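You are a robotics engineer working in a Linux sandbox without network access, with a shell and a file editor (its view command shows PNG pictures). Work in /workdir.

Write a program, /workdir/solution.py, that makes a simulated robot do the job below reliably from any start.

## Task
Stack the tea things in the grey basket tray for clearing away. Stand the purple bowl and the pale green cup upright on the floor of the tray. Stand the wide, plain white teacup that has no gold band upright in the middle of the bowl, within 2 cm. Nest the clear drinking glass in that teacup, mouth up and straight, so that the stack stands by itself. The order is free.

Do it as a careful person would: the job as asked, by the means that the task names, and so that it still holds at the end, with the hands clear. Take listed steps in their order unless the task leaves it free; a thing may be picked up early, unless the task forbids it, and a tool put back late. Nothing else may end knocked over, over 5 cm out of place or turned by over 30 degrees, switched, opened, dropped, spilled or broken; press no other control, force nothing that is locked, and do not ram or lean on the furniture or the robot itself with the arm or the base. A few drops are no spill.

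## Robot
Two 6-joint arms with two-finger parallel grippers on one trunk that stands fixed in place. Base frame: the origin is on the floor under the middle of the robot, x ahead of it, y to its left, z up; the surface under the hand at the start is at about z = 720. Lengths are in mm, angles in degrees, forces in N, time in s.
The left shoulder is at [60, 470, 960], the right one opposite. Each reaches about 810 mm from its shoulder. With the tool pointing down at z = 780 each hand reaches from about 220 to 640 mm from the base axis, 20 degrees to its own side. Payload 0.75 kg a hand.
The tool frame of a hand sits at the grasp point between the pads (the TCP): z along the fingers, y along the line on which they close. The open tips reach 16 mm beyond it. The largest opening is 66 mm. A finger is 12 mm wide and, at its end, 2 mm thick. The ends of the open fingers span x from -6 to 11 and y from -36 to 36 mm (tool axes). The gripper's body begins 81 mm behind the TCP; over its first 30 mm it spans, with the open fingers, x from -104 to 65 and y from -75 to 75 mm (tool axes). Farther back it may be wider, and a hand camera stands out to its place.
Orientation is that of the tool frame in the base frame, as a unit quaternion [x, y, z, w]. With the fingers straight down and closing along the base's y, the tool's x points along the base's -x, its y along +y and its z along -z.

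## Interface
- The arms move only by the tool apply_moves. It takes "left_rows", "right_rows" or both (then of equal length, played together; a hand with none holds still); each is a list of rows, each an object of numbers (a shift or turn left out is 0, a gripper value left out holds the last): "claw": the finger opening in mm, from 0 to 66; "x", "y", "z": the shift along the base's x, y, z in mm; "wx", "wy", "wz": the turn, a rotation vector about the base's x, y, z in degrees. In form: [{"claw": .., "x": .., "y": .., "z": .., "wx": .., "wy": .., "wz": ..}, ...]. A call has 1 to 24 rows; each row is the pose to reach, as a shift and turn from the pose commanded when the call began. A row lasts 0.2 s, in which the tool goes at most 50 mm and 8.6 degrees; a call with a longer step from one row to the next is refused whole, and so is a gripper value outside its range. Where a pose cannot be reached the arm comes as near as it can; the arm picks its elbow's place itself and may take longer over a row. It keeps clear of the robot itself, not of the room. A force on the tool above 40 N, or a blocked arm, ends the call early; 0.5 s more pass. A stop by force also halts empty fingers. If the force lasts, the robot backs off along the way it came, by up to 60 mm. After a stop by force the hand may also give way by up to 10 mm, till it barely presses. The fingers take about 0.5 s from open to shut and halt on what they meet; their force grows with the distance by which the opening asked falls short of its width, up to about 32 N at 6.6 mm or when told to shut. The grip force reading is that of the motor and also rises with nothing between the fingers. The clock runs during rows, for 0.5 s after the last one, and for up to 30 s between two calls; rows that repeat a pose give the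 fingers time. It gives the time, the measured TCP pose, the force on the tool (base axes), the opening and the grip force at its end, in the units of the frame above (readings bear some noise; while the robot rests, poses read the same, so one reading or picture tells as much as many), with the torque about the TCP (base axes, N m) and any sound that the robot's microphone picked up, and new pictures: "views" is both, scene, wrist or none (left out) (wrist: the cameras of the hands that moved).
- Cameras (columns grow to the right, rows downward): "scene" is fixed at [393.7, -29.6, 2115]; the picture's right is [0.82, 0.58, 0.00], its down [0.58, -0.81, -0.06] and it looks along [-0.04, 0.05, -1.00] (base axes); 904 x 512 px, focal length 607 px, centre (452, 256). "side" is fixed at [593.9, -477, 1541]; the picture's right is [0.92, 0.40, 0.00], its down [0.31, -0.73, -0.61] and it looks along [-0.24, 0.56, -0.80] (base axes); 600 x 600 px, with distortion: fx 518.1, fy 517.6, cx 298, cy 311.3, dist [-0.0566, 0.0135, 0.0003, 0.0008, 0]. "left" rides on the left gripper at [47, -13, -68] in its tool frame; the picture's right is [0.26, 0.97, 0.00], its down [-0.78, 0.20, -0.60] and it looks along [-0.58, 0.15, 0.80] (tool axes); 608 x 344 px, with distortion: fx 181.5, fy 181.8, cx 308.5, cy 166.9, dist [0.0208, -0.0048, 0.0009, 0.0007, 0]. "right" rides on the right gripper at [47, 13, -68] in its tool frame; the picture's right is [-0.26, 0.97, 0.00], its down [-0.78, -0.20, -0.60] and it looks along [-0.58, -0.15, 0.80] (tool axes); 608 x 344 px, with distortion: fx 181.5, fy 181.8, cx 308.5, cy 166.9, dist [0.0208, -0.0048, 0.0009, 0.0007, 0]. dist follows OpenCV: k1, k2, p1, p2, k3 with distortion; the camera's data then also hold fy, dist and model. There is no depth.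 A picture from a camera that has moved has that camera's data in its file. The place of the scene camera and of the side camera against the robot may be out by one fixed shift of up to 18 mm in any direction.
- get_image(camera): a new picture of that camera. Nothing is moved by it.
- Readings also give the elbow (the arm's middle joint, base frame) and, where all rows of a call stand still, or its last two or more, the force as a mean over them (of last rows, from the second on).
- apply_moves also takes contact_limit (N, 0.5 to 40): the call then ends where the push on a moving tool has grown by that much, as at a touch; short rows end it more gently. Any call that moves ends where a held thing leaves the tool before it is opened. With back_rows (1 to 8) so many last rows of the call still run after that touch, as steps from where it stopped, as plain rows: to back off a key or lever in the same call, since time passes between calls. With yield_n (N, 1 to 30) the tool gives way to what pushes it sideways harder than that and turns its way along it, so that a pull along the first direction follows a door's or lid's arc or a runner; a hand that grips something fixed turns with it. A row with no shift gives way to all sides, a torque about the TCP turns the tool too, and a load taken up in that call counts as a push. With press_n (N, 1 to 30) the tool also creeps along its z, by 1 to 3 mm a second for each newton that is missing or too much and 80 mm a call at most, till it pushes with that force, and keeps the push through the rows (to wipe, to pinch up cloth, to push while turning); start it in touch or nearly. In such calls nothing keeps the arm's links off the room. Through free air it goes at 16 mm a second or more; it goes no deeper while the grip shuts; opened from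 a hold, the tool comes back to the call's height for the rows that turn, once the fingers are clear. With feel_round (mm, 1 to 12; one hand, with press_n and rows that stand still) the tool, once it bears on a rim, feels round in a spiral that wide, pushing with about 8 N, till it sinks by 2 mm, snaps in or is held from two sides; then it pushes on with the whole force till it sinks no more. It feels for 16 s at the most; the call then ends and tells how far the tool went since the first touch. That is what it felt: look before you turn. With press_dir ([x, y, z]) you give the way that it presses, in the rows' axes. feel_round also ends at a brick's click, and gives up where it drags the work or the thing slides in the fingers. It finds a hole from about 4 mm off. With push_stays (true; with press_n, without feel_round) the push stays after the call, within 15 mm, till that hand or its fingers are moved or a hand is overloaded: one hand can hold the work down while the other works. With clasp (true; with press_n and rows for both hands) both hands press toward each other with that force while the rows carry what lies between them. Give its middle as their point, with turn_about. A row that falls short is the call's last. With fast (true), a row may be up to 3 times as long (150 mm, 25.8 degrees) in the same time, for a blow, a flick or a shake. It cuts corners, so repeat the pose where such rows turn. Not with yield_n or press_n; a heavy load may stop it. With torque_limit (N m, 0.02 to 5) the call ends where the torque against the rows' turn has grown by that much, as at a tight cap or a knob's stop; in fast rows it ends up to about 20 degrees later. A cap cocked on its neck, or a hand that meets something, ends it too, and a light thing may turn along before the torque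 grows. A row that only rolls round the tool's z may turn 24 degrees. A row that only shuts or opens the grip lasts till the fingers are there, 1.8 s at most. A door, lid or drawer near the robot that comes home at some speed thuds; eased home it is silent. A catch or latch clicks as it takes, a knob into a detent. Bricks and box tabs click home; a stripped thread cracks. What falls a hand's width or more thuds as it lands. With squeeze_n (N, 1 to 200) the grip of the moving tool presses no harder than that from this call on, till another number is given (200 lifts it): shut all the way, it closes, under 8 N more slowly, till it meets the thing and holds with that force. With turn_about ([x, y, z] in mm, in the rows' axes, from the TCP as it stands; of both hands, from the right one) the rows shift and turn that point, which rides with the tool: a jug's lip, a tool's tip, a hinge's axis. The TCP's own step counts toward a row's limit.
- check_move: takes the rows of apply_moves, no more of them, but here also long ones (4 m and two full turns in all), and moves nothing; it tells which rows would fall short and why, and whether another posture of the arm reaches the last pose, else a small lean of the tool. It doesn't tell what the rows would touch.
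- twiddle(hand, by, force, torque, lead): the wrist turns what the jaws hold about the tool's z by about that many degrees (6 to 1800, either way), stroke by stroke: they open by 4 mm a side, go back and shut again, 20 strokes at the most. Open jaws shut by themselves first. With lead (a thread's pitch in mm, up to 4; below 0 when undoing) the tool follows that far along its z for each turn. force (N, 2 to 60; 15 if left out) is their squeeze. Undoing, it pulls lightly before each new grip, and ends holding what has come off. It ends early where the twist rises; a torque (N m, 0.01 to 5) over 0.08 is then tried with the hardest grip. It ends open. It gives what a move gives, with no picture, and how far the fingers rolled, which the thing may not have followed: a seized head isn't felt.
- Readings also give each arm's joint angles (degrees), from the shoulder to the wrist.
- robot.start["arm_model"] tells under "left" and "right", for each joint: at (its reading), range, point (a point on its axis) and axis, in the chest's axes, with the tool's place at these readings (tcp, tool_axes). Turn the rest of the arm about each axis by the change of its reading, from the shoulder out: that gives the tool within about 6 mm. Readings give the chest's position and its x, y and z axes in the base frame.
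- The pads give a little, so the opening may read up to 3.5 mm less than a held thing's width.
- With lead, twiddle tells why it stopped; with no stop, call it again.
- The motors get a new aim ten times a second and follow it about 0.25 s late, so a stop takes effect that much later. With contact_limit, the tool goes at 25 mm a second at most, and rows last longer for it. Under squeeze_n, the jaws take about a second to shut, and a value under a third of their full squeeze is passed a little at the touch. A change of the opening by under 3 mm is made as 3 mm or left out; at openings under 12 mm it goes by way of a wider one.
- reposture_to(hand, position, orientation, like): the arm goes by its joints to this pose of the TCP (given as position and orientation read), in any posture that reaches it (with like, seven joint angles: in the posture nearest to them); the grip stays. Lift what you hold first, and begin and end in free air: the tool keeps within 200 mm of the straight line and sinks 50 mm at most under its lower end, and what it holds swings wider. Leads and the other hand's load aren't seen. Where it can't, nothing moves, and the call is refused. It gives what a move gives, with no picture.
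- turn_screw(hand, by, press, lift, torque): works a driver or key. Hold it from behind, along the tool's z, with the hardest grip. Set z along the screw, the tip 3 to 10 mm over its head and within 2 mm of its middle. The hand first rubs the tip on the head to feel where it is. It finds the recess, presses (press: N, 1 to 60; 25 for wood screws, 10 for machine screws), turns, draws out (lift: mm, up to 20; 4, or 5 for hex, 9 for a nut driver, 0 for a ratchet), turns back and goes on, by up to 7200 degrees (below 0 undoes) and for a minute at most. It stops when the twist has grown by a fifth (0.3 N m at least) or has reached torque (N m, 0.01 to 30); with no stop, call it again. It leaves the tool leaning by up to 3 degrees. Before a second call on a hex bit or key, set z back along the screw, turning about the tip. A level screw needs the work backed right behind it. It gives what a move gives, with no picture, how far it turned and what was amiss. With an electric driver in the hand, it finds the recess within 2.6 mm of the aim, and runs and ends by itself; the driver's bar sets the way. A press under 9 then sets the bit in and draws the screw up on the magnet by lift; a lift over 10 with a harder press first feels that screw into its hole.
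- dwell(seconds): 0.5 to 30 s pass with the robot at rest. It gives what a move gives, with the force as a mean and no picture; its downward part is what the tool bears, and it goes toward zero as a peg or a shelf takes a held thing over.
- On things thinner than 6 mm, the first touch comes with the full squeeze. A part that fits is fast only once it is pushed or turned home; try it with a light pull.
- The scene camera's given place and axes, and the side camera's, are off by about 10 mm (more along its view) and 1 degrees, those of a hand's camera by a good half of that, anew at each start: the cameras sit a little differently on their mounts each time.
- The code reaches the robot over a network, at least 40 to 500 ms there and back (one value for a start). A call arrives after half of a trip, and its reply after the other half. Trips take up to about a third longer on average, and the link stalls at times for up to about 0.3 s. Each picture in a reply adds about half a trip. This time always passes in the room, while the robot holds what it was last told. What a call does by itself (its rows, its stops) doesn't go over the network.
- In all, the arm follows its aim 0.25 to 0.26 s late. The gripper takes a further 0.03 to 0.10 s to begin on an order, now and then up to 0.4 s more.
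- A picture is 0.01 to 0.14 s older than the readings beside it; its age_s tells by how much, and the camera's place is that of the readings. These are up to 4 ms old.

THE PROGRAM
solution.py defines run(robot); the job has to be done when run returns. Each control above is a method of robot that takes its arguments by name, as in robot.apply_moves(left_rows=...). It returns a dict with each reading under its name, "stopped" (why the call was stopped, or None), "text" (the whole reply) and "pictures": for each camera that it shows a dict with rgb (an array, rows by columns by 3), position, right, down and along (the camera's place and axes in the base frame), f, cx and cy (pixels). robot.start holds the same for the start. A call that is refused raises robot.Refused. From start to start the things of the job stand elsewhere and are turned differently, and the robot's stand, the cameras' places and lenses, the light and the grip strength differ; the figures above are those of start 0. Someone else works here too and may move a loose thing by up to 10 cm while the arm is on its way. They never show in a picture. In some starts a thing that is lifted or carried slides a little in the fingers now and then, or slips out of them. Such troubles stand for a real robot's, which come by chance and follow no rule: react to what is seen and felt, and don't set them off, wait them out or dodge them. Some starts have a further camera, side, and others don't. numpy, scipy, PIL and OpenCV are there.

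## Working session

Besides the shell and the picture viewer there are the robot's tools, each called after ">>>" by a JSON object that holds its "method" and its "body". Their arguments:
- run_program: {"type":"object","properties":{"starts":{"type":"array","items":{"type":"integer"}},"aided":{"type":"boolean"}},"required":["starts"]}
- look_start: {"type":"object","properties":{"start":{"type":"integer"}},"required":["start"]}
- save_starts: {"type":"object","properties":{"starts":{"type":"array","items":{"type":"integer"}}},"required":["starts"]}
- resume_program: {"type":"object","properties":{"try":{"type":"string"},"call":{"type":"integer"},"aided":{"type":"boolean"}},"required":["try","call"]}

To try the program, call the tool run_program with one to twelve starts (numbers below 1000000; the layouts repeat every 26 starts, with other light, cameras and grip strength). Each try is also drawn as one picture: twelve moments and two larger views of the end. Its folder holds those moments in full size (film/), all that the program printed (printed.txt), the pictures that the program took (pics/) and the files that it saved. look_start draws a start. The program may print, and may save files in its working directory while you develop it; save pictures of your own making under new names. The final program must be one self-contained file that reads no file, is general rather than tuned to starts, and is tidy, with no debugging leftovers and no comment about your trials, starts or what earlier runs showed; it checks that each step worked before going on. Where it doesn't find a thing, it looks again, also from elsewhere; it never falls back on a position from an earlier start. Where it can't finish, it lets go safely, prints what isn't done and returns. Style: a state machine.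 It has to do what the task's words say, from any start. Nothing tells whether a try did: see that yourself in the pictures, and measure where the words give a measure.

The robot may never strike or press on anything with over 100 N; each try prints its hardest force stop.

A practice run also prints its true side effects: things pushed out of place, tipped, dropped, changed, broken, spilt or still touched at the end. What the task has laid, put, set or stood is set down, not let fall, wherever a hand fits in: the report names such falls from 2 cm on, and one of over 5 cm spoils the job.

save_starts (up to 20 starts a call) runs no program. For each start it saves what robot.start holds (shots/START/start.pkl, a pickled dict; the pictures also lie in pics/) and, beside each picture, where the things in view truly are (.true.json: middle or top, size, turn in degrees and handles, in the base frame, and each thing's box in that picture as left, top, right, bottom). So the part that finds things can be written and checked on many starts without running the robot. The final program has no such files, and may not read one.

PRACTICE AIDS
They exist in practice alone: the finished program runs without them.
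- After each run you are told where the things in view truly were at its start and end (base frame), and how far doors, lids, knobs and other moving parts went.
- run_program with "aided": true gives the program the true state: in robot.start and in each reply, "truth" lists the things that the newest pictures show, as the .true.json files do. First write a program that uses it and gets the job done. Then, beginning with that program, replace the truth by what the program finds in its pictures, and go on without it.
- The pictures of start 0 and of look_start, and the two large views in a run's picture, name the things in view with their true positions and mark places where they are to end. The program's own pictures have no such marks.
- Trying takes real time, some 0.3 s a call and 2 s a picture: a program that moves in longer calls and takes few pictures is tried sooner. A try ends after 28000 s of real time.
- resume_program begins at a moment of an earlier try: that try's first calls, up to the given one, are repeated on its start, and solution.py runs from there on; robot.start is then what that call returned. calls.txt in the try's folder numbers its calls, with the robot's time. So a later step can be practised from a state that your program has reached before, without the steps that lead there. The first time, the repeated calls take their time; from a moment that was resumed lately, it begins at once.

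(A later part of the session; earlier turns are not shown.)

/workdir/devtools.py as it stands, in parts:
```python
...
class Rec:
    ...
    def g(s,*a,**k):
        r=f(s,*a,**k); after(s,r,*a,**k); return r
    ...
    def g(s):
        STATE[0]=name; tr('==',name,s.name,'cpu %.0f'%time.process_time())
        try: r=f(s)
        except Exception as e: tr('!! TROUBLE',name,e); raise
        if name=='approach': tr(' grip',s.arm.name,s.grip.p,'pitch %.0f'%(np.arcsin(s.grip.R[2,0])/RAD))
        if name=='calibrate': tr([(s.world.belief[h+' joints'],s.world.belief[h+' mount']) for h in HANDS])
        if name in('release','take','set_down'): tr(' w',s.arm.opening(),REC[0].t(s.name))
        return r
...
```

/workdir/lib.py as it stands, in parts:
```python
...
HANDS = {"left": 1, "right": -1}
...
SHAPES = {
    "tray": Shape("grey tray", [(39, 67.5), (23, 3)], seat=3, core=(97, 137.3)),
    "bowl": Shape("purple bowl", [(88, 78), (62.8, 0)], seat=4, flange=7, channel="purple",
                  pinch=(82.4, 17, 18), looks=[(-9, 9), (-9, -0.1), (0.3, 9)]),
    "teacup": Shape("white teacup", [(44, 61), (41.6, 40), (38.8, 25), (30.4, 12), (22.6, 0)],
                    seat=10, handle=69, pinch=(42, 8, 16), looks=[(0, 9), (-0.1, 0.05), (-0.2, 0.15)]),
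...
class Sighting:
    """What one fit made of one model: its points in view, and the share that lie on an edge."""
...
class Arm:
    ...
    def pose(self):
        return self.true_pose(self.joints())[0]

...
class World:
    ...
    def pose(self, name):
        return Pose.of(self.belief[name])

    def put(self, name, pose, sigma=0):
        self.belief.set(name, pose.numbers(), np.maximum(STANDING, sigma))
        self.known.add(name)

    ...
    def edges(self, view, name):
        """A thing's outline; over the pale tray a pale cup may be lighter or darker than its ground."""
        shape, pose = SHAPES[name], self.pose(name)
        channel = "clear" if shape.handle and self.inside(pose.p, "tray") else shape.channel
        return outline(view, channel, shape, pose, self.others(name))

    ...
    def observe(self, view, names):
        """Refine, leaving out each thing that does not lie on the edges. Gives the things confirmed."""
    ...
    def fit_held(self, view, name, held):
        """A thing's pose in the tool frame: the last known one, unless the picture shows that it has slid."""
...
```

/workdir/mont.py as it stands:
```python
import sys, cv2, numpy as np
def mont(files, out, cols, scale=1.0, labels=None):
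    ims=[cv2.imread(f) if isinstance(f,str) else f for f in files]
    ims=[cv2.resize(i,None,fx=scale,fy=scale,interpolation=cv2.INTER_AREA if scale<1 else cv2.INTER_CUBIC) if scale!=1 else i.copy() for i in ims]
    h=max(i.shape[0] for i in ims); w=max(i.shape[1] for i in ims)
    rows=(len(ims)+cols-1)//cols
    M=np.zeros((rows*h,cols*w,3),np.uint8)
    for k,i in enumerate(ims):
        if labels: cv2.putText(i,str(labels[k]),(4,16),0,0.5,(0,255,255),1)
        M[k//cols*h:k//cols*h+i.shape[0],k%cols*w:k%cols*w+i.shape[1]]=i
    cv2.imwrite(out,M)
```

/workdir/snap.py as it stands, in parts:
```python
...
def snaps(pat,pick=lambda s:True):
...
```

```bash
cd /workdir && python3 st.py 018 | cut -c1-200 | grep -v "no grip"; cat > tv.py <<'EOF'
"""trace from the first trouble on"""
import sys,re
T=open('/workdir/runs/%s/trace.txt'%sys.argv[1]).read().split('\n')
a,b=int(sys.argv[2]),int(sys.argv[3]); v=len(sys.argv)>4
for l in T:
    if not l.strip(): continue
    i=int(l.split()[0])
    if a<=i<=b and (v or not re.match(r'\s*\d+   (fit#|guess)',l)): print(re.sub(r'\s+',' ',l).replace('[ ','[')[:175])
EOF
python3 tv.py 018_start26 90 150
```

```text
##### 018_start26 calls 156  rms [1.6 1.  2.1] z -5..6 elb 46.0 F 34 pitch ['0', '0', '0', '-32']
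##### 018_start27 calls 180  rms [1.3 1.2 1.5] z -4..4 elb 44.0 F 34 pitch ['0', '0', '0', '-0', '0']
##### 018_start28 calls 213  rms [1.6 1.4 1.6] z -4..4 elb 43.0 F 33 pitch ['0', '0', '10', '0', '0', '0']
   119 !! TROUBLE approach the white teacup is not where it was
   167 !! TROUBLE take the drinking glass is not where it was
##### 018_start29 calls 187  rms [1.4 1.  1.4] z -4..4 elb 50.0 F 28 pitch ['0', '0', '0', '0', '0']
    61 !! TROUBLE approach the pale green cup is not where it was
##### 018_start30 calls 163  rms [1.4 1.3 1.4] z -4..5 elb 43.0 F 29 pitch ['0', '-0', '0', '-0']
   carry 109  held teacup [-0.9  1.4 -2.7  0.8  1.2 -0.2] [ 365.2  -60.9  819.1    0.1   -1.5 -150. ] TRUE [362.7 -57.6 819. ] tilt 1 yaw -149.0
##### 018_start31 calls 232  rms [1.4 1.  1.9] z -8..7 elb 35.0 F 35 pitch ['0', '-30']
   regroup  43  held bowl [-13.6   0.9  -4.3   1.    5.9  -1.7] [341.5 378.8 751.3  15.2 -20.6   0.2] TRUE [336. 363. 703.] tilt 22 yaw 132.0
    52 !! TROUBLE carry the grey tray is not where it was
    58 !! TROUBLE carry there is no way to set the purple bowl down
   lower  68  held bowl [ 14.6   4.  -25.5   3.2 -10.8  -0.7] [332.7 357.8 731.1  -0.1 -11.7 -15.1] TRUE [333. 354. 708.] tilt 12 yaw 118.0
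   lower  70  held bowl [ 6.   4.3 -6.5  2.2 -4.7 -0.7] [321.9 362.4 724.3   1.1  -4.8 -15.8] TRUE [327. 357. 717.] tilt 5 yaw 119.0
   carry  99  held bowl [-0.6 -3.5  4.5 -2.3  1.3  1.1] [ 427.1 -157.5  854.2   -2.2   -1.2   61. ] TRUE [ 438. -159.  850.] tilt 1 yaw -180.0
   122 !! TROUBLE approach the pale green cup is not where it was
   132  locate cup 4 False [ 485.4 -360.7  720.1    0.    -0.   156. ] TRUE [ 490.4 -354.   708. ] tilt 16 yaw -116.0
   135  locate cup 1 False [ 485.4 -360.7  720.1    0.    -0.   156. ] TRUE [ 490.4 -354.   708. ] tilt 16 yaw -116.0
   138  locate cup 1 False [ 485.6 -360.7  720.1    0.    -0.   156. ] TRUE [ 490.4 -354.   708. ] tilt 16 yaw -116.0
   141  locate cup 1 False [ 485.6 -360.7  720.1    0.    -0.   156. ] TRUE [ 490.4 -354.   708. ] tilt 16 yaw -116.0
   144  locate cup 1 False [ 485.7 -360.7  720.1    0.    -0.   156. ] TRUE [ 490.4 -354.   708. ] tilt 16 yaw -116.0
   147  locate cup 1 False [ 485.6 -360.5  720.1    0.    -0.   156. ] TRUE [ 490.4 -354.   708. ] tilt 16 yaw -116.0
   156 !! TROUBLE approach the pale green cup is not where it was
   166  locate cup 4 False [ 489.5 -358.7  720.    -0.    -0.    60. ] TRUE [ 490.4 -354.   708. ] tilt 16 yaw -116.0
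   169  locate cup 1 False [ 489.5 -358.6  720.    -0.    -0.    60. ] TRUE [ 490.4 -354.   708. ] tilt 16 yaw -116.0
   172  locate cup 1 False [ 489.7 -358.6  720.    -0.    -0.    60. ] TRUE [ 490.4 -354.   708. ] tilt 16 yaw -116.0
   175  locate cup 1 False [ 489.7 -358.5  720.    -0.    -0.    60. ] TRUE [ 490.4 -354.   708. ] tilt 16 yaw -116.0
   178  locate cup 1 False [ 489.7 -358.5  720.    -0.    -0.    60. ] TRUE [ 490.4 -354.   708. ] tilt 16 yaw -116.0
   181  locate cup 1 False [ 489.6 -358.5  720.    -0.    -0.    60. ] TRUE [ 490.4 -354.   708. ] tilt 16 yaw -116.0
   184  locate cup 1 False [ 489.8 -358.4  720.    -0.    -0.    60. ] TRUE [ 490.4 -354.   708. ] tilt 16 yaw -116.0
   187  locate cup 1 False [ 489.8 -358.4  720.    -0.    -0.    60. ] TRUE [ 490.4 -354.   708. ] tilt 16 yaw -116.0
   190  locate cup 1 False [ 489.8 -358.4  720.    -0.    -0.    60. ] TRUE [ 490.4 -354.   708. ] tilt 16 yaw -116.0
   190 !! TROUBLE seek the pale green cup is nowhere to be seen
   192  locate cup 2 False [ 489.8 -358.5  720.    -0.    -0.    60. ] TRUE [ 490.4 -354.   708. ] tilt 16 yaw -116.0
   195  locate cup 1 False [ 489.8 -358.4  720.    -0.    -0.    60. ] TRUE [ 490.4 -354.   708. ] tilt 16 yaw -116.0
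   198  locate cup 1 False [ 489.9 -358.4  720.    -0.    -0.    60. ] TRUE [ 490.4 -354.   708. ] tilt 16 yaw -116.0
   201  locate cup 1 False [ 489.9 -358.4  720.    -0.    -0.    60. ] TRUE [ 490.4 -354.   708. ] tilt 16 yaw -116.0
   204  locate cup 1 False [ 489.8 -358.4  720.    -0.    -0.    60. ] TRUE [ 490.4 -354.   708. ] tilt 16 yaw -116.0
   207  locate cup 1 False [ 489.8 -358.3  720.    -0.    -0.    60. ] TRUE [ 490.4 -354.   708. ] tilt 16 yaw -116.0
   210  locate cup 1 False [ 489.8 -358.3  720.    -0.    -0.    60. ] TRUE [ 490.4 -354.   708. ] tilt 16 yaw -116.0
   213  locate cup 1 False [ 489.8 -358.3  720.    -0.    -0.    60. ] TRUE [ 490.4 -354.   708. ] tilt 16 yaw -116.0
   216  locate cup 1 False [ 489.8 -358.4  720.    -0.    -0.    60. ] TRUE [ 490.4 -354.   708. ] tilt 16 yaw -116.0
   216 !! TROUBLE seek the pale green cup is nowhere to be seen
   218  locate cup 2 False [ 489.8 -358.4  720.    -0.    -0.    60. ] TRUE [ 490.4 -354.   708. ] tilt 16 yaw -116.0
   220  locate cup 2 False [ 489.8 -358.4  720.    -0.    -0.    60. ] TRUE [ 490.4 -354.   708. ] tilt 16 yaw -116.0
   222  locate cup 2 False [ 489.8 -358.4  720.    -0.    -0.    60. ] TRUE [ 490.4 -354.   708. ] tilt 16 yaw -116.0
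   224  locate cup 2 False [ 489.8 -358.4  720.    -0.    -0.    60. ] TRUE [ 490.4 -354.   708. ] tilt 16 yaw -116.0
   226  locate cup 2 False [ 489.8 -358.4  720.    -0.    -0.    60. ] TRUE [ 490.4 -354.   708. ] tilt 16 yaw -116.0
   228  locate cup 2 False [ 489.8 -358.4  720.    -0.    -0.    60. ] TRUE [ 490.4 -354.   708. ] tilt 16 yaw -116.0
   230  locate cup 2 False [ 489.8 -358.4  720.    -0.    -0.    60. ] TRUE [ 490.4 -354.   708. ] tilt 16 yaw -116.0
   232  locate cup 2 False [ 489.8 -358.4  720.    -0.    -0.    60. ] TRUE [ 490.4 -354.   708. ] tilt 16 yaw -116.0
 91 == approach teacup cpu 12
 92 move left [483.7 171. 895. ] v 30 err [-0.5 -0.8 -5.2 0.9 0.7 -0.1] F [-17.7 15.9 -1.8] w 29.4 elb 71 j6 -24 
 93 at teacup [517. 191.2 720.1 0. -0. -92. ] TRUE [520. 190.5 720. ] tilt 0 yaw -90.0
 94 move left [475. 166.1 829.5] v 20 err [1.3 0.1 1.9 0.2 -0.4 0.2] F [4. -2.8 5.6] w 29.4 elb 77 j6 -21 
 95 at teacup [517. 190.9 720.1 0. -0. -92. ] TRUE [520. 190.5 720. ] tilt 0 yaw -90.0
 96 move left [478.3 167.6 802.8] v 20 err [-0.6 1. -1.2 -0.1 0.3 -0. ] F [1.4 -1.1 5. ] w 29.4 elb 78 j6 -22 
 97 at teacup [516.8 190.8 720.2 0. -0. -92. ] TRUE [520. 190.5 720. ] tilt 0 yaw -90.0
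 97 grip left [22. -33.2 45. ] pitch 0
 97 == take teacup cpu 18
 98 move left [482.9 170. 765.1] v 8 err [0.9 -1.7 0. -0.5 -0.2 -0.2] F [-11.8 9.5 5.2] w 29.4 elb 78 j6 -21 
 99 at teacup [516.6 190.5 720.2 0. -0. -92. ] TRUE [520. 190.5 720. ] tilt 0 yaw -90.0
100 w 2.8 TRUE [520.2 189.5 719. ] tilt 1 yaw -91.0
100 == lift teacup cpu 18
101 move left [483.9 168. 789.7] v 7 err [-1.7 1.6 -2.5 0.5 0.5 -0.1] F [3.3 -2.1 -9.8] w 2.8 elb 77 j6 -22 
102 held teacup [-2. -0. 0.9 1.6 1.3 1.2] [515.9 192.8 743.2 1.5 -1.3 -90.8] TRUE [518.2 191.5 741. ] tilt 1 yaw -91.0
103 move left [483.2 171. 835.5] v 14 err [-0.6 -0.5 -0.7 -0. -0.3 -0.1] F [-2.1 0.4 -11. ] w 2.8 elb 76 j6 -24 
104 move left [483.2 171. 835.5] v 14 err [0.6 0.4 0.4 0.4 -0. 0.4] F [-24.4 12.6 -0.3] w 2.8 elb 59 j6 -41 
106 STAGED ('teacup', 'lift', 70, 30, 0) TRUE [465.8 148.2 675. ] tilt 58 yaw -55.0
106 == recover teacup cpu 18
107 move left [499.2 182.4 878.2] v 8 err [-0.7 0.2 -1.1 0.2 -0. 0.3] F [-16.9 6.9 -5.1] w 0.0 elb 52 j6 -40 
107 == retrace teacup cpu 18
108 move left [483. 190.6 922.2] v 30 err [1.2 0.7 2. 0.2 -0.3 -0.1] F [-23.8 15.7 -4.8] w 51.8 elb 52 j6 38 
111 move left [479.1 250.8 936.4] v 30 err [-0.6 0.4 1. -0.2 -0.2 -0.1] F [19.4 -10.9 0.5] w 51.8 elb 82 j6 -56 
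112 == choose teacup cpu 19
113 move left [270. 450. 1040.] v 30 err [0.6 -0.2 0.9 0.1 0.1 0. ] F [12.1 -3.1 4.2] w 51.8 elb 120 j6 4 
115 locate teacup 4 True [478. 169.4 739. 48.9 -32.5 -32. ] TRUE [465.8 148.2 675. ] tilt 58 yaw -55.0
115 == approach teacup cpu 22
117 move left [425.2 157.5 895. ] v 30 err [0.4 0.7 -0.9 0.2 -0.1 0. ] F [-14. 19.2 -1.5] w 29.8 elb 65 j6 -99 
118 at teacup [477.4 170. 738.2 48.8 -32. -32. ] TRUE [465.8 148.2 675. ] tilt 58 yaw -55.0
119 move left [417.5 128.5 840.8] v 20 err [-1.4 -0.1 0.2 0.2 0.1 -0.1] F [-13.4 19.9 2.3] w 29.8 elb 61 j6 -96 
120 at teacup [477.5 169.9 738.2 48.5 -31.7 -32. ] TRUE [465.8 148.2 675. ] tilt 58 yaw -55.0
121 move left [421.1 141.1 817.5] v 20 err [0.6 -1. -1.3 -0.2 -0.1 0.1] F [2.9 -3.4 4.5] w 29.8 elb 65 j6 -96 
122 at teacup [477.1 169. 738.3 48.4 -31.9 -32. ] TRUE [465.8 148.2 675. ] tilt 58 yaw -55.0
122 grip left [-36.9 18.9 56.7] pitch -32
122 == take teacup cpu 26
123 move left [424.8 157.4 783.7] v 8 err [-0.5 1.1 0.7 0.1 0. 0.1] F [4.1 -5.5 4.7] w 29.8 elb 70 j6 -94 
124 at teacup [476.1 168.8 738.6 48.4 -32.1 -32. ] TRUE [465.8 148.2 675. ] tilt 58 yaw -55.0
125 w 3.1 TRUE [463.6 149.7 675. ] tilt 58 yaw -59.0
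125 == lift teacup cpu 26
126 move left [424.4 160.2 808.3] v 7 err [-1.5 0.6 -3.6 0.1 0.8 0. ] F [-1.4 2.6 -11.1] w 3.1 elb 70 j6 -96 
127 held teacup [0.5 -1.5 2.5 -0.2 -3.4 -2.2] [473.6 171.7 758.5 46.2 -34.7 -36.5] TRUE [461.8 150.8 695. ] tilt 58 yaw -60.0
127 == carry teacup cpu 26
128 move left [456.9 207.6 865.7] v 14 err [0.8 -1.1 2.5 0.4 -0.3 0.4] F [-15.6 5.6 0.1] w 3.1 elb 67 j6 -140 
130 move left [482.9 169.9 865.7] v 18 err [-0.8 0.2 -0.4 0.2 0.1 0.1] F [-6.8 5.5 2.3] w 3.1 elb 104 j6 -51 
130 == lower teacup cpu 26
131 move left [482.9 169.9 852. ] v 10 err [-0.4 -0.8 2. -0.2 -0.3 0.3] F [4.1 -2. 5.2] w 3.1 elb 104 j6 -54 
132 held teacup [0.7 0.9 -0.3 -0.2 0.1 0.6] [515.7 194.5 795.9 -0.5 -0.2 61.1] TRUE [519.4 187.3 796. ] tilt 0 yaw 22.0
133 move left [483.2 169. 811.8] v 10 err [-0.2 0.4 -0.1 -0.4 0.1 -0.1] F [-9.1 6.1 3.9] w 3.1 elb 104 j6 -66 
134 held teacup [0. -0. -0. 0. 0. -0.] [516. 189.1 754.4 -0.3 0.1 60. ] TRUE [520.3 182.5 755. ] tilt 0 yaw 21.0
135 move left [483.2 169. 788.8] v 10 err [1.1 -1. 0.6 0.1 -0.2 -0.3] F [-7.3 5. 6.1] w 3.1 elb 104 j6 -74 
136 held teacup [0. -0. 0. 0. 0. -0.] [518.2 188.9 732.6 0.2 -0.4 59.7] TRUE [521.3 181.5 734. ] tilt 0 yaw 21.0
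136 == set_down teacup cpu 27
137 move left [483.2 169. 771.8] v 4 err [0. 0.9 3.6 0.2 -0.3 0.4] F [-0.5 0.6 7.6] w 3.1 elb 104 j6 -79 
137 w 3.1 TRUE [520.3 185.5 720. ] tilt 0 yaw 21.0
137 == release teacup cpu 27
139 move left [466.7 188.9 810.5] v 8 err [1.5 -1.2 2.1 -0.3 -0.1 -0.3] F [11.1 -8.3 -10.3] w 16.1 elb 110 j6 -76 
139 w 16.1 TRUE [520.3 184.5 720. ] tilt 0 yaw 21.0
139 == check teacup cpu 27
140 at teacup [516.4 191.8 719.8 0.2 -0.1 60.4] TRUE [520.3 184.5 720. ] tilt 0 yaw 21.0
140 == choose teacup cpu 27
141 move left [468.1 187.6 885. ] v 20 err [0.5 3.1 0.3 0.4 0. 0.7] F [-0.4 0.5 -9.7] w 16.1 elb 108 j6 -53 
142 move left [270. 450. 1040.] v 30 err [-2.6 -0.7 -2.7 -0.6 0. 0.2] F [1.7 -1.9 -9.6] w 16.1 elb 121 j6 3 
144 locate tray 3 True [440.1 -44.6 720. -0. 0. 88.8] TRUE [442. -46. 720.] tilt 0 yaw -92.0
144 locate bowl 3 True [343. 16.2 777.6 45.4 45.1 0. ] TRUE [385. -23. 723.] tilt 0 yaw 80.0
144 locate teacup 3 True [517.2 190.4 718.7 0.4 -0.5 20. ] TRUE [520.3 184.5 720. ] tilt 0 yaw 21.0
144 locate cup 3 True [511.9 -106.4 723.2 -0.8 -0.5 12. ] TRUE [511.8 -107.8 723. ] tilt 0 yaw 11.0
144 == approach bowl cpu 34
144 !! TROUBLE approach no grip on the purple bowl will do
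144 == recover bowl cpu 35
144 == choose bowl cpu 35
146 == approach bowl cpu 36
146 !! TROUBLE approach no grip on the purple bowl will do
146 == recover bowl cpu 38
146 == choose bowl cpu 38
148 == approach bowl cpu 38
148 !! TROUBLE approach no grip on the purple bowl will do
148 == recover bowl cpu 40
148 == choose bowl cpu 40
150 == approach bowl cpu 40
150 !! TROUBLE approach no grip on the purple bowl will do
150 == recover bowl cpu 42
150 == choose bowl cpu 42
```

```bash
cd /workdir && python3 tv.py 018_start26 143 144 v | cut -c1-150; echo; python3 tv.py 018_start31 38 75
```

```text
143 fit#91 scene tray 146/0.36 bowl 69/0.29 cup 28/0.29 glass 66/0.50
143 fit#92 scene tray 146/0.36 bowl 69/0.29 glass 66/0.50
143 fit#93 scene tray 146/0.36 glass 66/0.50
143 fit#94 scene glass 66/0.50
144 fit#95 side tray 169/0.34 bowl 70/0.20 cup 36/0.28 glass 95/0.57
144 fit#96 side tray 169/0.34 cup 36/0.28 glass 95/0.57
144 fit#97 side tray 169/0.34 glass 95/0.57
144 fit#98 side glass 95/0.59
144 fit#99 scene tray 147/1.00 tray 170/0.97
144 guess tray [440. -45. 720. 0. 0. 90.] -> 0.96 [440.1 -44.6 720. -0. 0. 88.8]
144 locate tray 3 True [440.1 -44.6 720. -0. 0. 88.8] TRUE [442. -46. 720.] tilt 0 yaw -92.0
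144 fit#100 scene bowl 52/0.44 bowl 74/0.42
144 guess bowl [358.9 14. 773.2 50.2 29. -0. ] -> 0.42 [351.4 17.8 769.4 45.2 36.9 0. ]
144 fit#101 scene bowl 65/0.46 bowl 76/0.36
144 guess bowl [372.9 17.3 773.2 56. 15. -0. ] -> 0.40 [377.1 15.7 773.7 42. 2.3 0. ]
144 fit#102 scene bowl 49/0.45 bowl 71/0.76
144 guess bowl [346.1 8.7 773.2 41. 41. 0. ] -> 0.59 [343. 16.2 777.6 45.4 45.1 0. ]
144 fit#103 scene bowl 69/0.86 bowl 68/0.19
144 guess bowl [396. 17.3 773.2 56. -15. 0. ] -> 0.51 [398.3 12.6 767. 36.4 -16.1 0. ]
144 fit#104 scene bowl 66/0.65 bowl 72/0.40
144 guess bowl [387.4 18.4 773.2 58. 0. 0. ] -> 0.51 [384.8 14.5 774.9 40.9 -6.5 -0. ]
144 locate bowl 3 True [343. 16.2 777.6 45.4 45.1 0. ] TRUE [385. -23. 723.] tilt 0 yaw 80.0
144 fit#105 left teacup 88/0.94 teacup 29/0.97 teacup 36/0.97
144 guess teacup [517.5 190. 720. 0. 0. 0. ] -> 0.93 [517.2 190.4 718.7 0.4 -0.5 -0. ]
144 locate teacup 3 True [517.2 190.4 718.7 0.4 -0.5 20. ] TRUE [520.3 184.5 720. ] tilt 0 yaw 21.0
144 fit#106 scene cup 28/1.00 cup 35/1.00
144 guess cup [510. -102.5 723. 0. 0. 0. ] -> 0.95 [511.9 -106.4 723.2 -0.8 -0.5 -0. ]
144 locate cup 3 True [511.9 -106.4 723.2 -0.8 -0.5 12. ] TRUE [511.8 -107.8 723. ] tilt 0 yaw 11.0
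144 == approach bowl cpu 34
144 !! TROUBLE approach no grip on the purple bowl will do
144 == recover bowl cpu 35
144 == choose bowl cpu 35

 38 held bowl [0.6 -1. 1.7 -0.2 0.7 0.7] [316.1 358.1 744.9 0. 1. 0.9] TRUE [325. 353. 743.] tilt 1 yaw 136.0
 39 move left [382.4 395.5 849.4] v 14 err [0.4 -0.3 1.1 0. 0.1 0.1] F [-1.5 1.2 -9.8] w 3.4 elb 113 j6 -59 
 40 move left [382.4 395.5 849.4] v 14 err [1.9 -0.1 1.6 -0.4 -0.4 -0.4] F [14.2 -4.1 -4.4] w 3.4 elb 130 j6 -30 
 42 STAGED ('bowl', 'lift', 70, 30, 0) TRUE [336. 363. 703.] tilt 22 yaw 132.0
 42 == recover bowl cpu 7
 42 == regroup bowl cpu 7
 43 held bowl [-13.6 0.9 -4.3 1. 5.9 -1.7] [341.5 378.8 751.3 15.2 -20.6 0.2] TRUE [336. 363. 703.] tilt 22 yaw 132.0
 44 move left [413.8 417.8 863. ] v 14 err [-0.1 0.5 -1.8 0.3 0.1 -0.4] F [-14.9 -1.1 -1.3] w 5.5 elb 110 j6 -63 
 45 move left [396. 377.8 863. ] v 18 err [0.1 0.7 -1.6 -0. 0.2 0. ] F [15.8 -1.1 -4.4] w 5.5 elb 111 j6 -70 
 46 held bowl [-0. -0. -0. -0. -0. 0.] [316. 359.6 790.9 -0. 0.2 -15. ] TRUE [338. 356. 721.] tilt 19 yaw 117.0
 48 == carry bowl cpu 8
 49 move left [395.8 377.4 880.6] v 14 err [-0.1 0. 0.3 0.1 0.1 0.1] F [-1.5 0.5 -10.3] w 5.5 elb 110 j6 -69 
 51 move left [431.2 47.2 880.6] v 18 err [0.8 2.3 -1.4 0.3 -0.2 -0.3] F [-19.4 20.5 -2.3] w 5.5 elb 57 j6 -4 
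 52 held bowl [-0. -0. -0. 0. -0. 0.] [371.9 -5.2 808. 0.4 -0.2 14.8] TRUE [392. 1. 736.] tilt 20 yaw 146.0
 52 !! TROUBLE carry the grey tray is not where it was
 52 == recover bowl cpu 9
 52 == regroup bowl cpu 9
 53 held bowl [-0. -0. -0. -0. -0. 0.] [371.9 -5.2 808. 0.4 -0.1 14.8] TRUE [392. 1. 736.] tilt 20 yaw 146.0
 55 move left [396. 377.8 874. ] v 18 err [-2.3 -0.3 0.1 0.3 0.4 -0.1] F [15.6 -2.9 -3.7] w 5.5 elb 111 j6 -69 
 56 held bowl [-0. -0. 0. -0. -0. 0.] [313.4 358.5 803.3 0.2 0.4 -15.1] TRUE [337. 357. 733.] tilt 19 yaw 117.0
 58 locate tray 3 True [507.3 -164.3 719.9 -0. -0. 114.4] TRUE [514. -166. 720.] tilt 0 yaw -66.0
 58 locate cup 3 True [483.5 -362.8 720. -0. -0. 156. ] TRUE [490.4 -354. 708. ] tilt 16 yaw -116.0
 58 == carry bowl cpu 14
 58 !! TROUBLE carry there is no way to set the purple bowl down
 58 == recover bowl cpu 14
 58 == regroup bowl cpu 14
 59 held bowl [-0. -0. -0. -0. -0. 0.] [313.3 358.5 803.3 0.2 0.4 -15.1] TRUE [337. 357. 733.] tilt 19 yaw 117.0
 60 move left [396. 377.8 863. ] v 18 err [1.3 -0.4 1.7 -0.4 -0.2 0. ] F [3.9 -1. 5.1] w 5.5 elb 111 j6 -70 
 61 held bowl [-0. -0. -0. -0. -0. 0.] [317.6 358.1 793.5 -0.4 -0.2 -15. ] TRUE [341. 356. 722.] tilt 20 yaw 117.0
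 63 == carry bowl cpu 15
 64 move left [396. 377.8 863. ] v 18 err [-0.4 -0. -1.6 0.3 0.1 -0. ] F [2.9 0.4 4.5] w 5.5 elb 112 j6 -70 
 64 == lower bowl cpu 15
 65 move left [396. 377.8 866.3] v 10 err [-0.2 -0.3 0.1 -0. 0.3 -0.2] F [-1.6 -0.3 -10.7] w 5.5 elb 111 j6 -70 
 66 held bowl [-0. -0. 0. -0. -0. 0.] [315.4 359. 795.8 -0. 0.3 -15.2] TRUE [339. 357. 725.] tilt 19 yaw 117.0
 67 move left [396. 377.8 825.8] v 10 err [0.5 0.1 2.1 -0.4 -0.5 0.6] F [1.5 0.4 8.4] w 6.3 elb 114 j6 -71 
 68 held bowl [14.6 4. -25.5 3.2 -10.8 -0.7] [332.7 357.8 731.1 -0.1 -11.7 -15.1] TRUE [333. 354. 708.] tilt 12 yaw 118.0
 69 move left [398.2 379.1 813.8] v 10 err [-0.5 0.4 -1.3 0.2 0.3 -0.1] F [-15. 1.2 2.8] w 5.5 elb 104 j6 -71 
 70 held bowl [6. 4.3 -6.5 2.2 -4.7 -0.7] [321.9 362.4 724.3 1.1 -4.8 -15.8] TRUE [327. 357. 717.] tilt 5 yaw 119.0
 71 move left [398.5 378.8 813. ] v 8 err [0.6 -0.5 -0.1 -0.1 -0.2 -0.2] F [-15.6 1.2 1.4] w 5.5 elb 101 j6 -71 
 71 == set_down bowl cpu 15
 72 move left [398.5 378.8 796. ] v 4 err [0.4 0.5 2.8 -0.2 -0.1 -0. ] F [2.4 0.9 11.1] w 5.7 elb 101 j6 -72 
 73 move left [398.5 378.8 791. ] v 4 err [2.1 1. 6.5 -0.2 -0.7 0. ] F [4.8 2.6 21.1] w 6.0 elb 101 j6 -72 
 73 w 6.0 TRUE [326. 355. 718.] tilt 2 yaw 119.0
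 73 == release bowl cpu 16
 75 move left [416.5 385.7 826.9] v 8 err [0.5 0.3 -0.7 0.6 -0.1 0. ] F [-3.4 -0.5 -9.5] w 31.9 elb 95 j6 -71 
 75 w 31.9 TRUE [325. 354. 720.] tilt 0 yaw 119.0
 75 == check bowl cpu 16
```

```bash
cd /workdir && grep -h "STAGED\|locate" runs/018_start2[789]/trace.txt | awk '$1>40' | cut -c1-170; python3 tv.py 018_start28 158 170 v | cut -c1-150; cat > hs.py <<'EOF'
"""support of the held thing as finally taken"""
from snap import *
import sys,collections
out=collections.defaultdict(list)
for pat in sys.argv[1:]:
  for s,w,v in snaps(pat,lambda s:s['held'] is not None and s['camera'] in HANDS):
    n=s['name']; w.put(n,v.tool@s['held'])
    w.observe(v,[k for k in SHAPES if k!=n and np.linalg.norm((w.pose(k).p-v.tool.p)[:2])<330])
    w.fit_held(v,n,s['held']); g=Sighting(w.edges(v,n))
    out[n].append((g.support,g.count,s['run'],s['i'],s['state']))
for n,l in out.items():
    l.sort(); print(n,len(l),'median %.2f'%l[len(l)//2][0],'min count',min(x[1] for x in l)); [print('   %.2f %d %s %d %s'%x) for x in l[:14 if n=='bowl' else 6]]
EOF
python3 hs.py 017 018
```

```text
104 STAGED ('teacup', 'lift', 70, 45, 60) TRUE [470.5 196.8 720. ] tilt 0 yaw -33.0
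115  locate teacup 4 True [467.1 197.3 720.3  -0.4   0.1 -32. ] TRUE [470.5 196.8 720. ] tilt 0 yaw -33.0
 73 STAGED ('cup', 'lift', 70, 45, 0) TRUE [ 442.2 -165.5  719. ] tilt 1 yaw -87.0
 82  locate cup 4 True [ 441.7 -169.3  721.2   -0.7   -0.2  -88. ] TRUE [ 442.2 -165.5  719. ] tilt 1 yaw -87.0
128  locate teacup 4 True [474.5 319.2 720.   -0.   -0.  -96. ] TRUE [474.9 322.5 720. ] tilt 0 yaw -94.0
178  locate glass 4 True [ 318.6 -241.3  720.    -0.    -0.    -0. ] TRUE [ 320. -240.  720.] tilt 0 yaw -90.0
 70  locate cup 4 True [ 490.  -200.3  720.1   -0.    -0.   -88. ] TRUE [ 487.7 -203.5  720. ] tilt 0 yaw -89.0
146 STAGED ('glass', 'lift', 70, 35, 0) TRUE [ 373. -251.  720.] tilt 0 yaw -88.0
156  locate glass 4 True [ 377.5 -248.7  719.    -0.3   -0.3   -0. ] TRUE [ 373. -251.  720.] tilt 0 yaw -88.0
158 fit#104 scene tray 163/0.93 bowl 76/1.00 teacup 36/1.00 cup 29/0.97 glass 80/0.61
159 fit#105 side tray 175/0.96 bowl 70/1.00 teacup 41/0.88 cup 38/1.00 glass 111/0.64
159 == approach glass cpu 37
160 move right [350.3 -247.2 895.4] v 30 err [2.5 0.4 0.2 -0.2 0. 0.6] F [-10.2 -7.9 -0.9] w 29.6 elb 107 j6 -40 
161 fit#106 right tray 53/1.00 bowl 27/0.89 teacup 15/0.93 cup 26/0.96 glass 139/0.66
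161 at glass [317.7 -239.4 719.7 -0. 0. -0. ] TRUE [320. -240. 720.] tilt 0 yaw -90.0
162 move right [354.5 -246.6 870.2] v 20 err [0.9 -1.8 -1.4 -0.1 -0. -0.1] F [2.1 2.5 5.8] w 29.6 elb 110 j6 -40 
163 fit#107 right tray 56/0.89 bowl 26/0.96 teacup 12/0.92 cup 33/0.94 glass 110/0.71
163 at glass [317.5 -239.5 719.8 -0. 0. -0. ] TRUE [320. -240. 720.] tilt 0 yaw -90.0
164 move right [352.2 -246.2 843.3] v 20 err [-1.6 0.1 0.9 -0.3 0.2 0.2] F [4.3 1.2 5.7] w 29.6 elb 111 j6 -40 
165 fit#108 right tray 55/0.85 bowl 24/1.00 teacup 13/1.00 cup 27/0.89 glass 141/0.64
165 at glass [317.3 -239.3 719.8 -0.1 0. -0. ] TRUE [320. -240. 720.] tilt 0 yaw -90.0
165 grip right [31.8 -6. 85.7] pitch 0
165 == take glass cpu 38
166 move right [349.2 -245.2 805.5] v 8 err [0.5 1.7 -0.5 -0. -0.2 -0. ] F [3.1 2.4 4.8] w 29.6 elb 113 j6 -40 
167 fit#109 right tray 8/1.00 bowl 6/1.00 teacup 13/0.92 cup 27/0.74 glass 87/0.40
167 fit#110 right tray 10/1.00 bowl 6/1.00 teacup 13/0.92 cup 27/0.74
167 !! TROUBLE take the drinking glass is not where it was
167 == recover glass cpu 39
168 move right [352.8 -244.4 850.3] v 8 err [2.9 0. 0.5 0. 0.1 -0.4] F [-2.3 -0.6 -9.2] w 29.6 elb 110 j6 -40 
168 == retrace glass cpu 39
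169 move right [355.7 -244.4 885. ] v 20 err [0.1 -1.3 0.2 -0.1 -0.1 -0.2] F [0.2 -0.2 -9.1] w 29.6 elb 108 j6 -39 
170 move right [324. -239.6 922.2] v 30 err [-0.9 3.1 0. 0.3 -0.6 0.6] F [1.2 -0.3 -7.8] w 51.7 elb 104 j6 38 
bowl 71 median 1.00 min count 38
   0.09 81 018_start31 56 regroup
   0.11 80 018_start31 52 carry
   0.13 83 018_start31 46 regroup
   0.13 82 018_start31 59 regroup
   0.14 81 018_start31 53 regroup
   0.15 82 018_start31 61 regroup
   0.16 80 018_start31 66 lower
   0.84 79 018_start31 43 regroup
   0.89 71 018_start31 70 lower
   0.95 58 017_start59 44 lower
   0.96 76 018_start29 44 lower
   0.96 56 017_start59 42 carry
   0.98 51 018_start27 44 lower
   0.98 55 017_start59 38 lift
cup 52 median 0.88 min count 61
   0.64 77 018_start30 80 lower
   0.67 75 018_start30 74 lift
   0.69 68 018_start28 98 carry
   0.69 65 017_start60 90 lower
   0.69 75 018_start30 78 carry
   0.69 62 017_start59 72 carry
teacup 59 median 0.96 min count 74
   0.74 100 018_start27 134 lower
   0.80 100 018_start27 137 lower
   0.80 87 017_start3 104 carry
   0.81 100 018_start28 140 lift
   0.83 100 018_start27 132 carry
   0.83 101 018_start27 141 lower
glass 54 median 0.70 min count 128
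   0.53 205 018_start27 165 carry
   0.54 198 018_start27 171 lower
   0.57 131 017_start59 131 carry
   0.58 156 017_start56 129 lift
   0.60 196 017_start3 136 carry
   0.60 169 017_start38 149 regroup
```

```bash
cd /workdir && cat ov.py | head -30; python3 ov.py 018_start28 2 1.5 107 108 109 110; cat runs/01[78]*/trace.txt | awk '/== take glass/{f=1} f&&/fit#/{print; f=0}' | grep -o "glass.*"| tr '\n' ' '
```

```text
import sys,pickle,glob,numpy as np,cv2
from mont import mont
d=sorted(glob.glob('/workdir/runs/%s*'%sys.argv[1]))[-1]; L=pickle.load(open(d+'/log.pkl','rb')); O=pickle.load(open(d+'/over.pkl','rb'))
cols=int(sys.argv[2]); sc=float(sys.argv[3]); ims=[]
for a in sys.argv[4:]:
    ks=[int(k) for k in a.split('+')]; i,c,_=O[ks[0]]
    im=((L[i][2]['pictures'][c]['rgb'][...,::-1]/255.)**.7*255).astype(np.uint8); im=cv2.resize(im,None,fx=sc,fy=sc,interpolation=cv2.INTER_CUBIC)
    for k in ks:
        for u,v,h in O[k][2]: cv2.circle(im,(int((u+.5)*sc),int((v+.5)*sc)),1,(0,255,0) if h else (0,0,255),-1)
    ims.append(im)
mont(ims,'/workdir/v/a.png',cols,1,sys.argv[4:])
glass 263/0.79 glass 202/0.61 glass 208/0.56 glass 198/0.66 glass 202/0.76 glass 223/0.64 glass 285/0.75 glass 87/0.40 glass 275/0.73 glass 260/0.65 glass 255/0.65 glass 261/0.74 
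```

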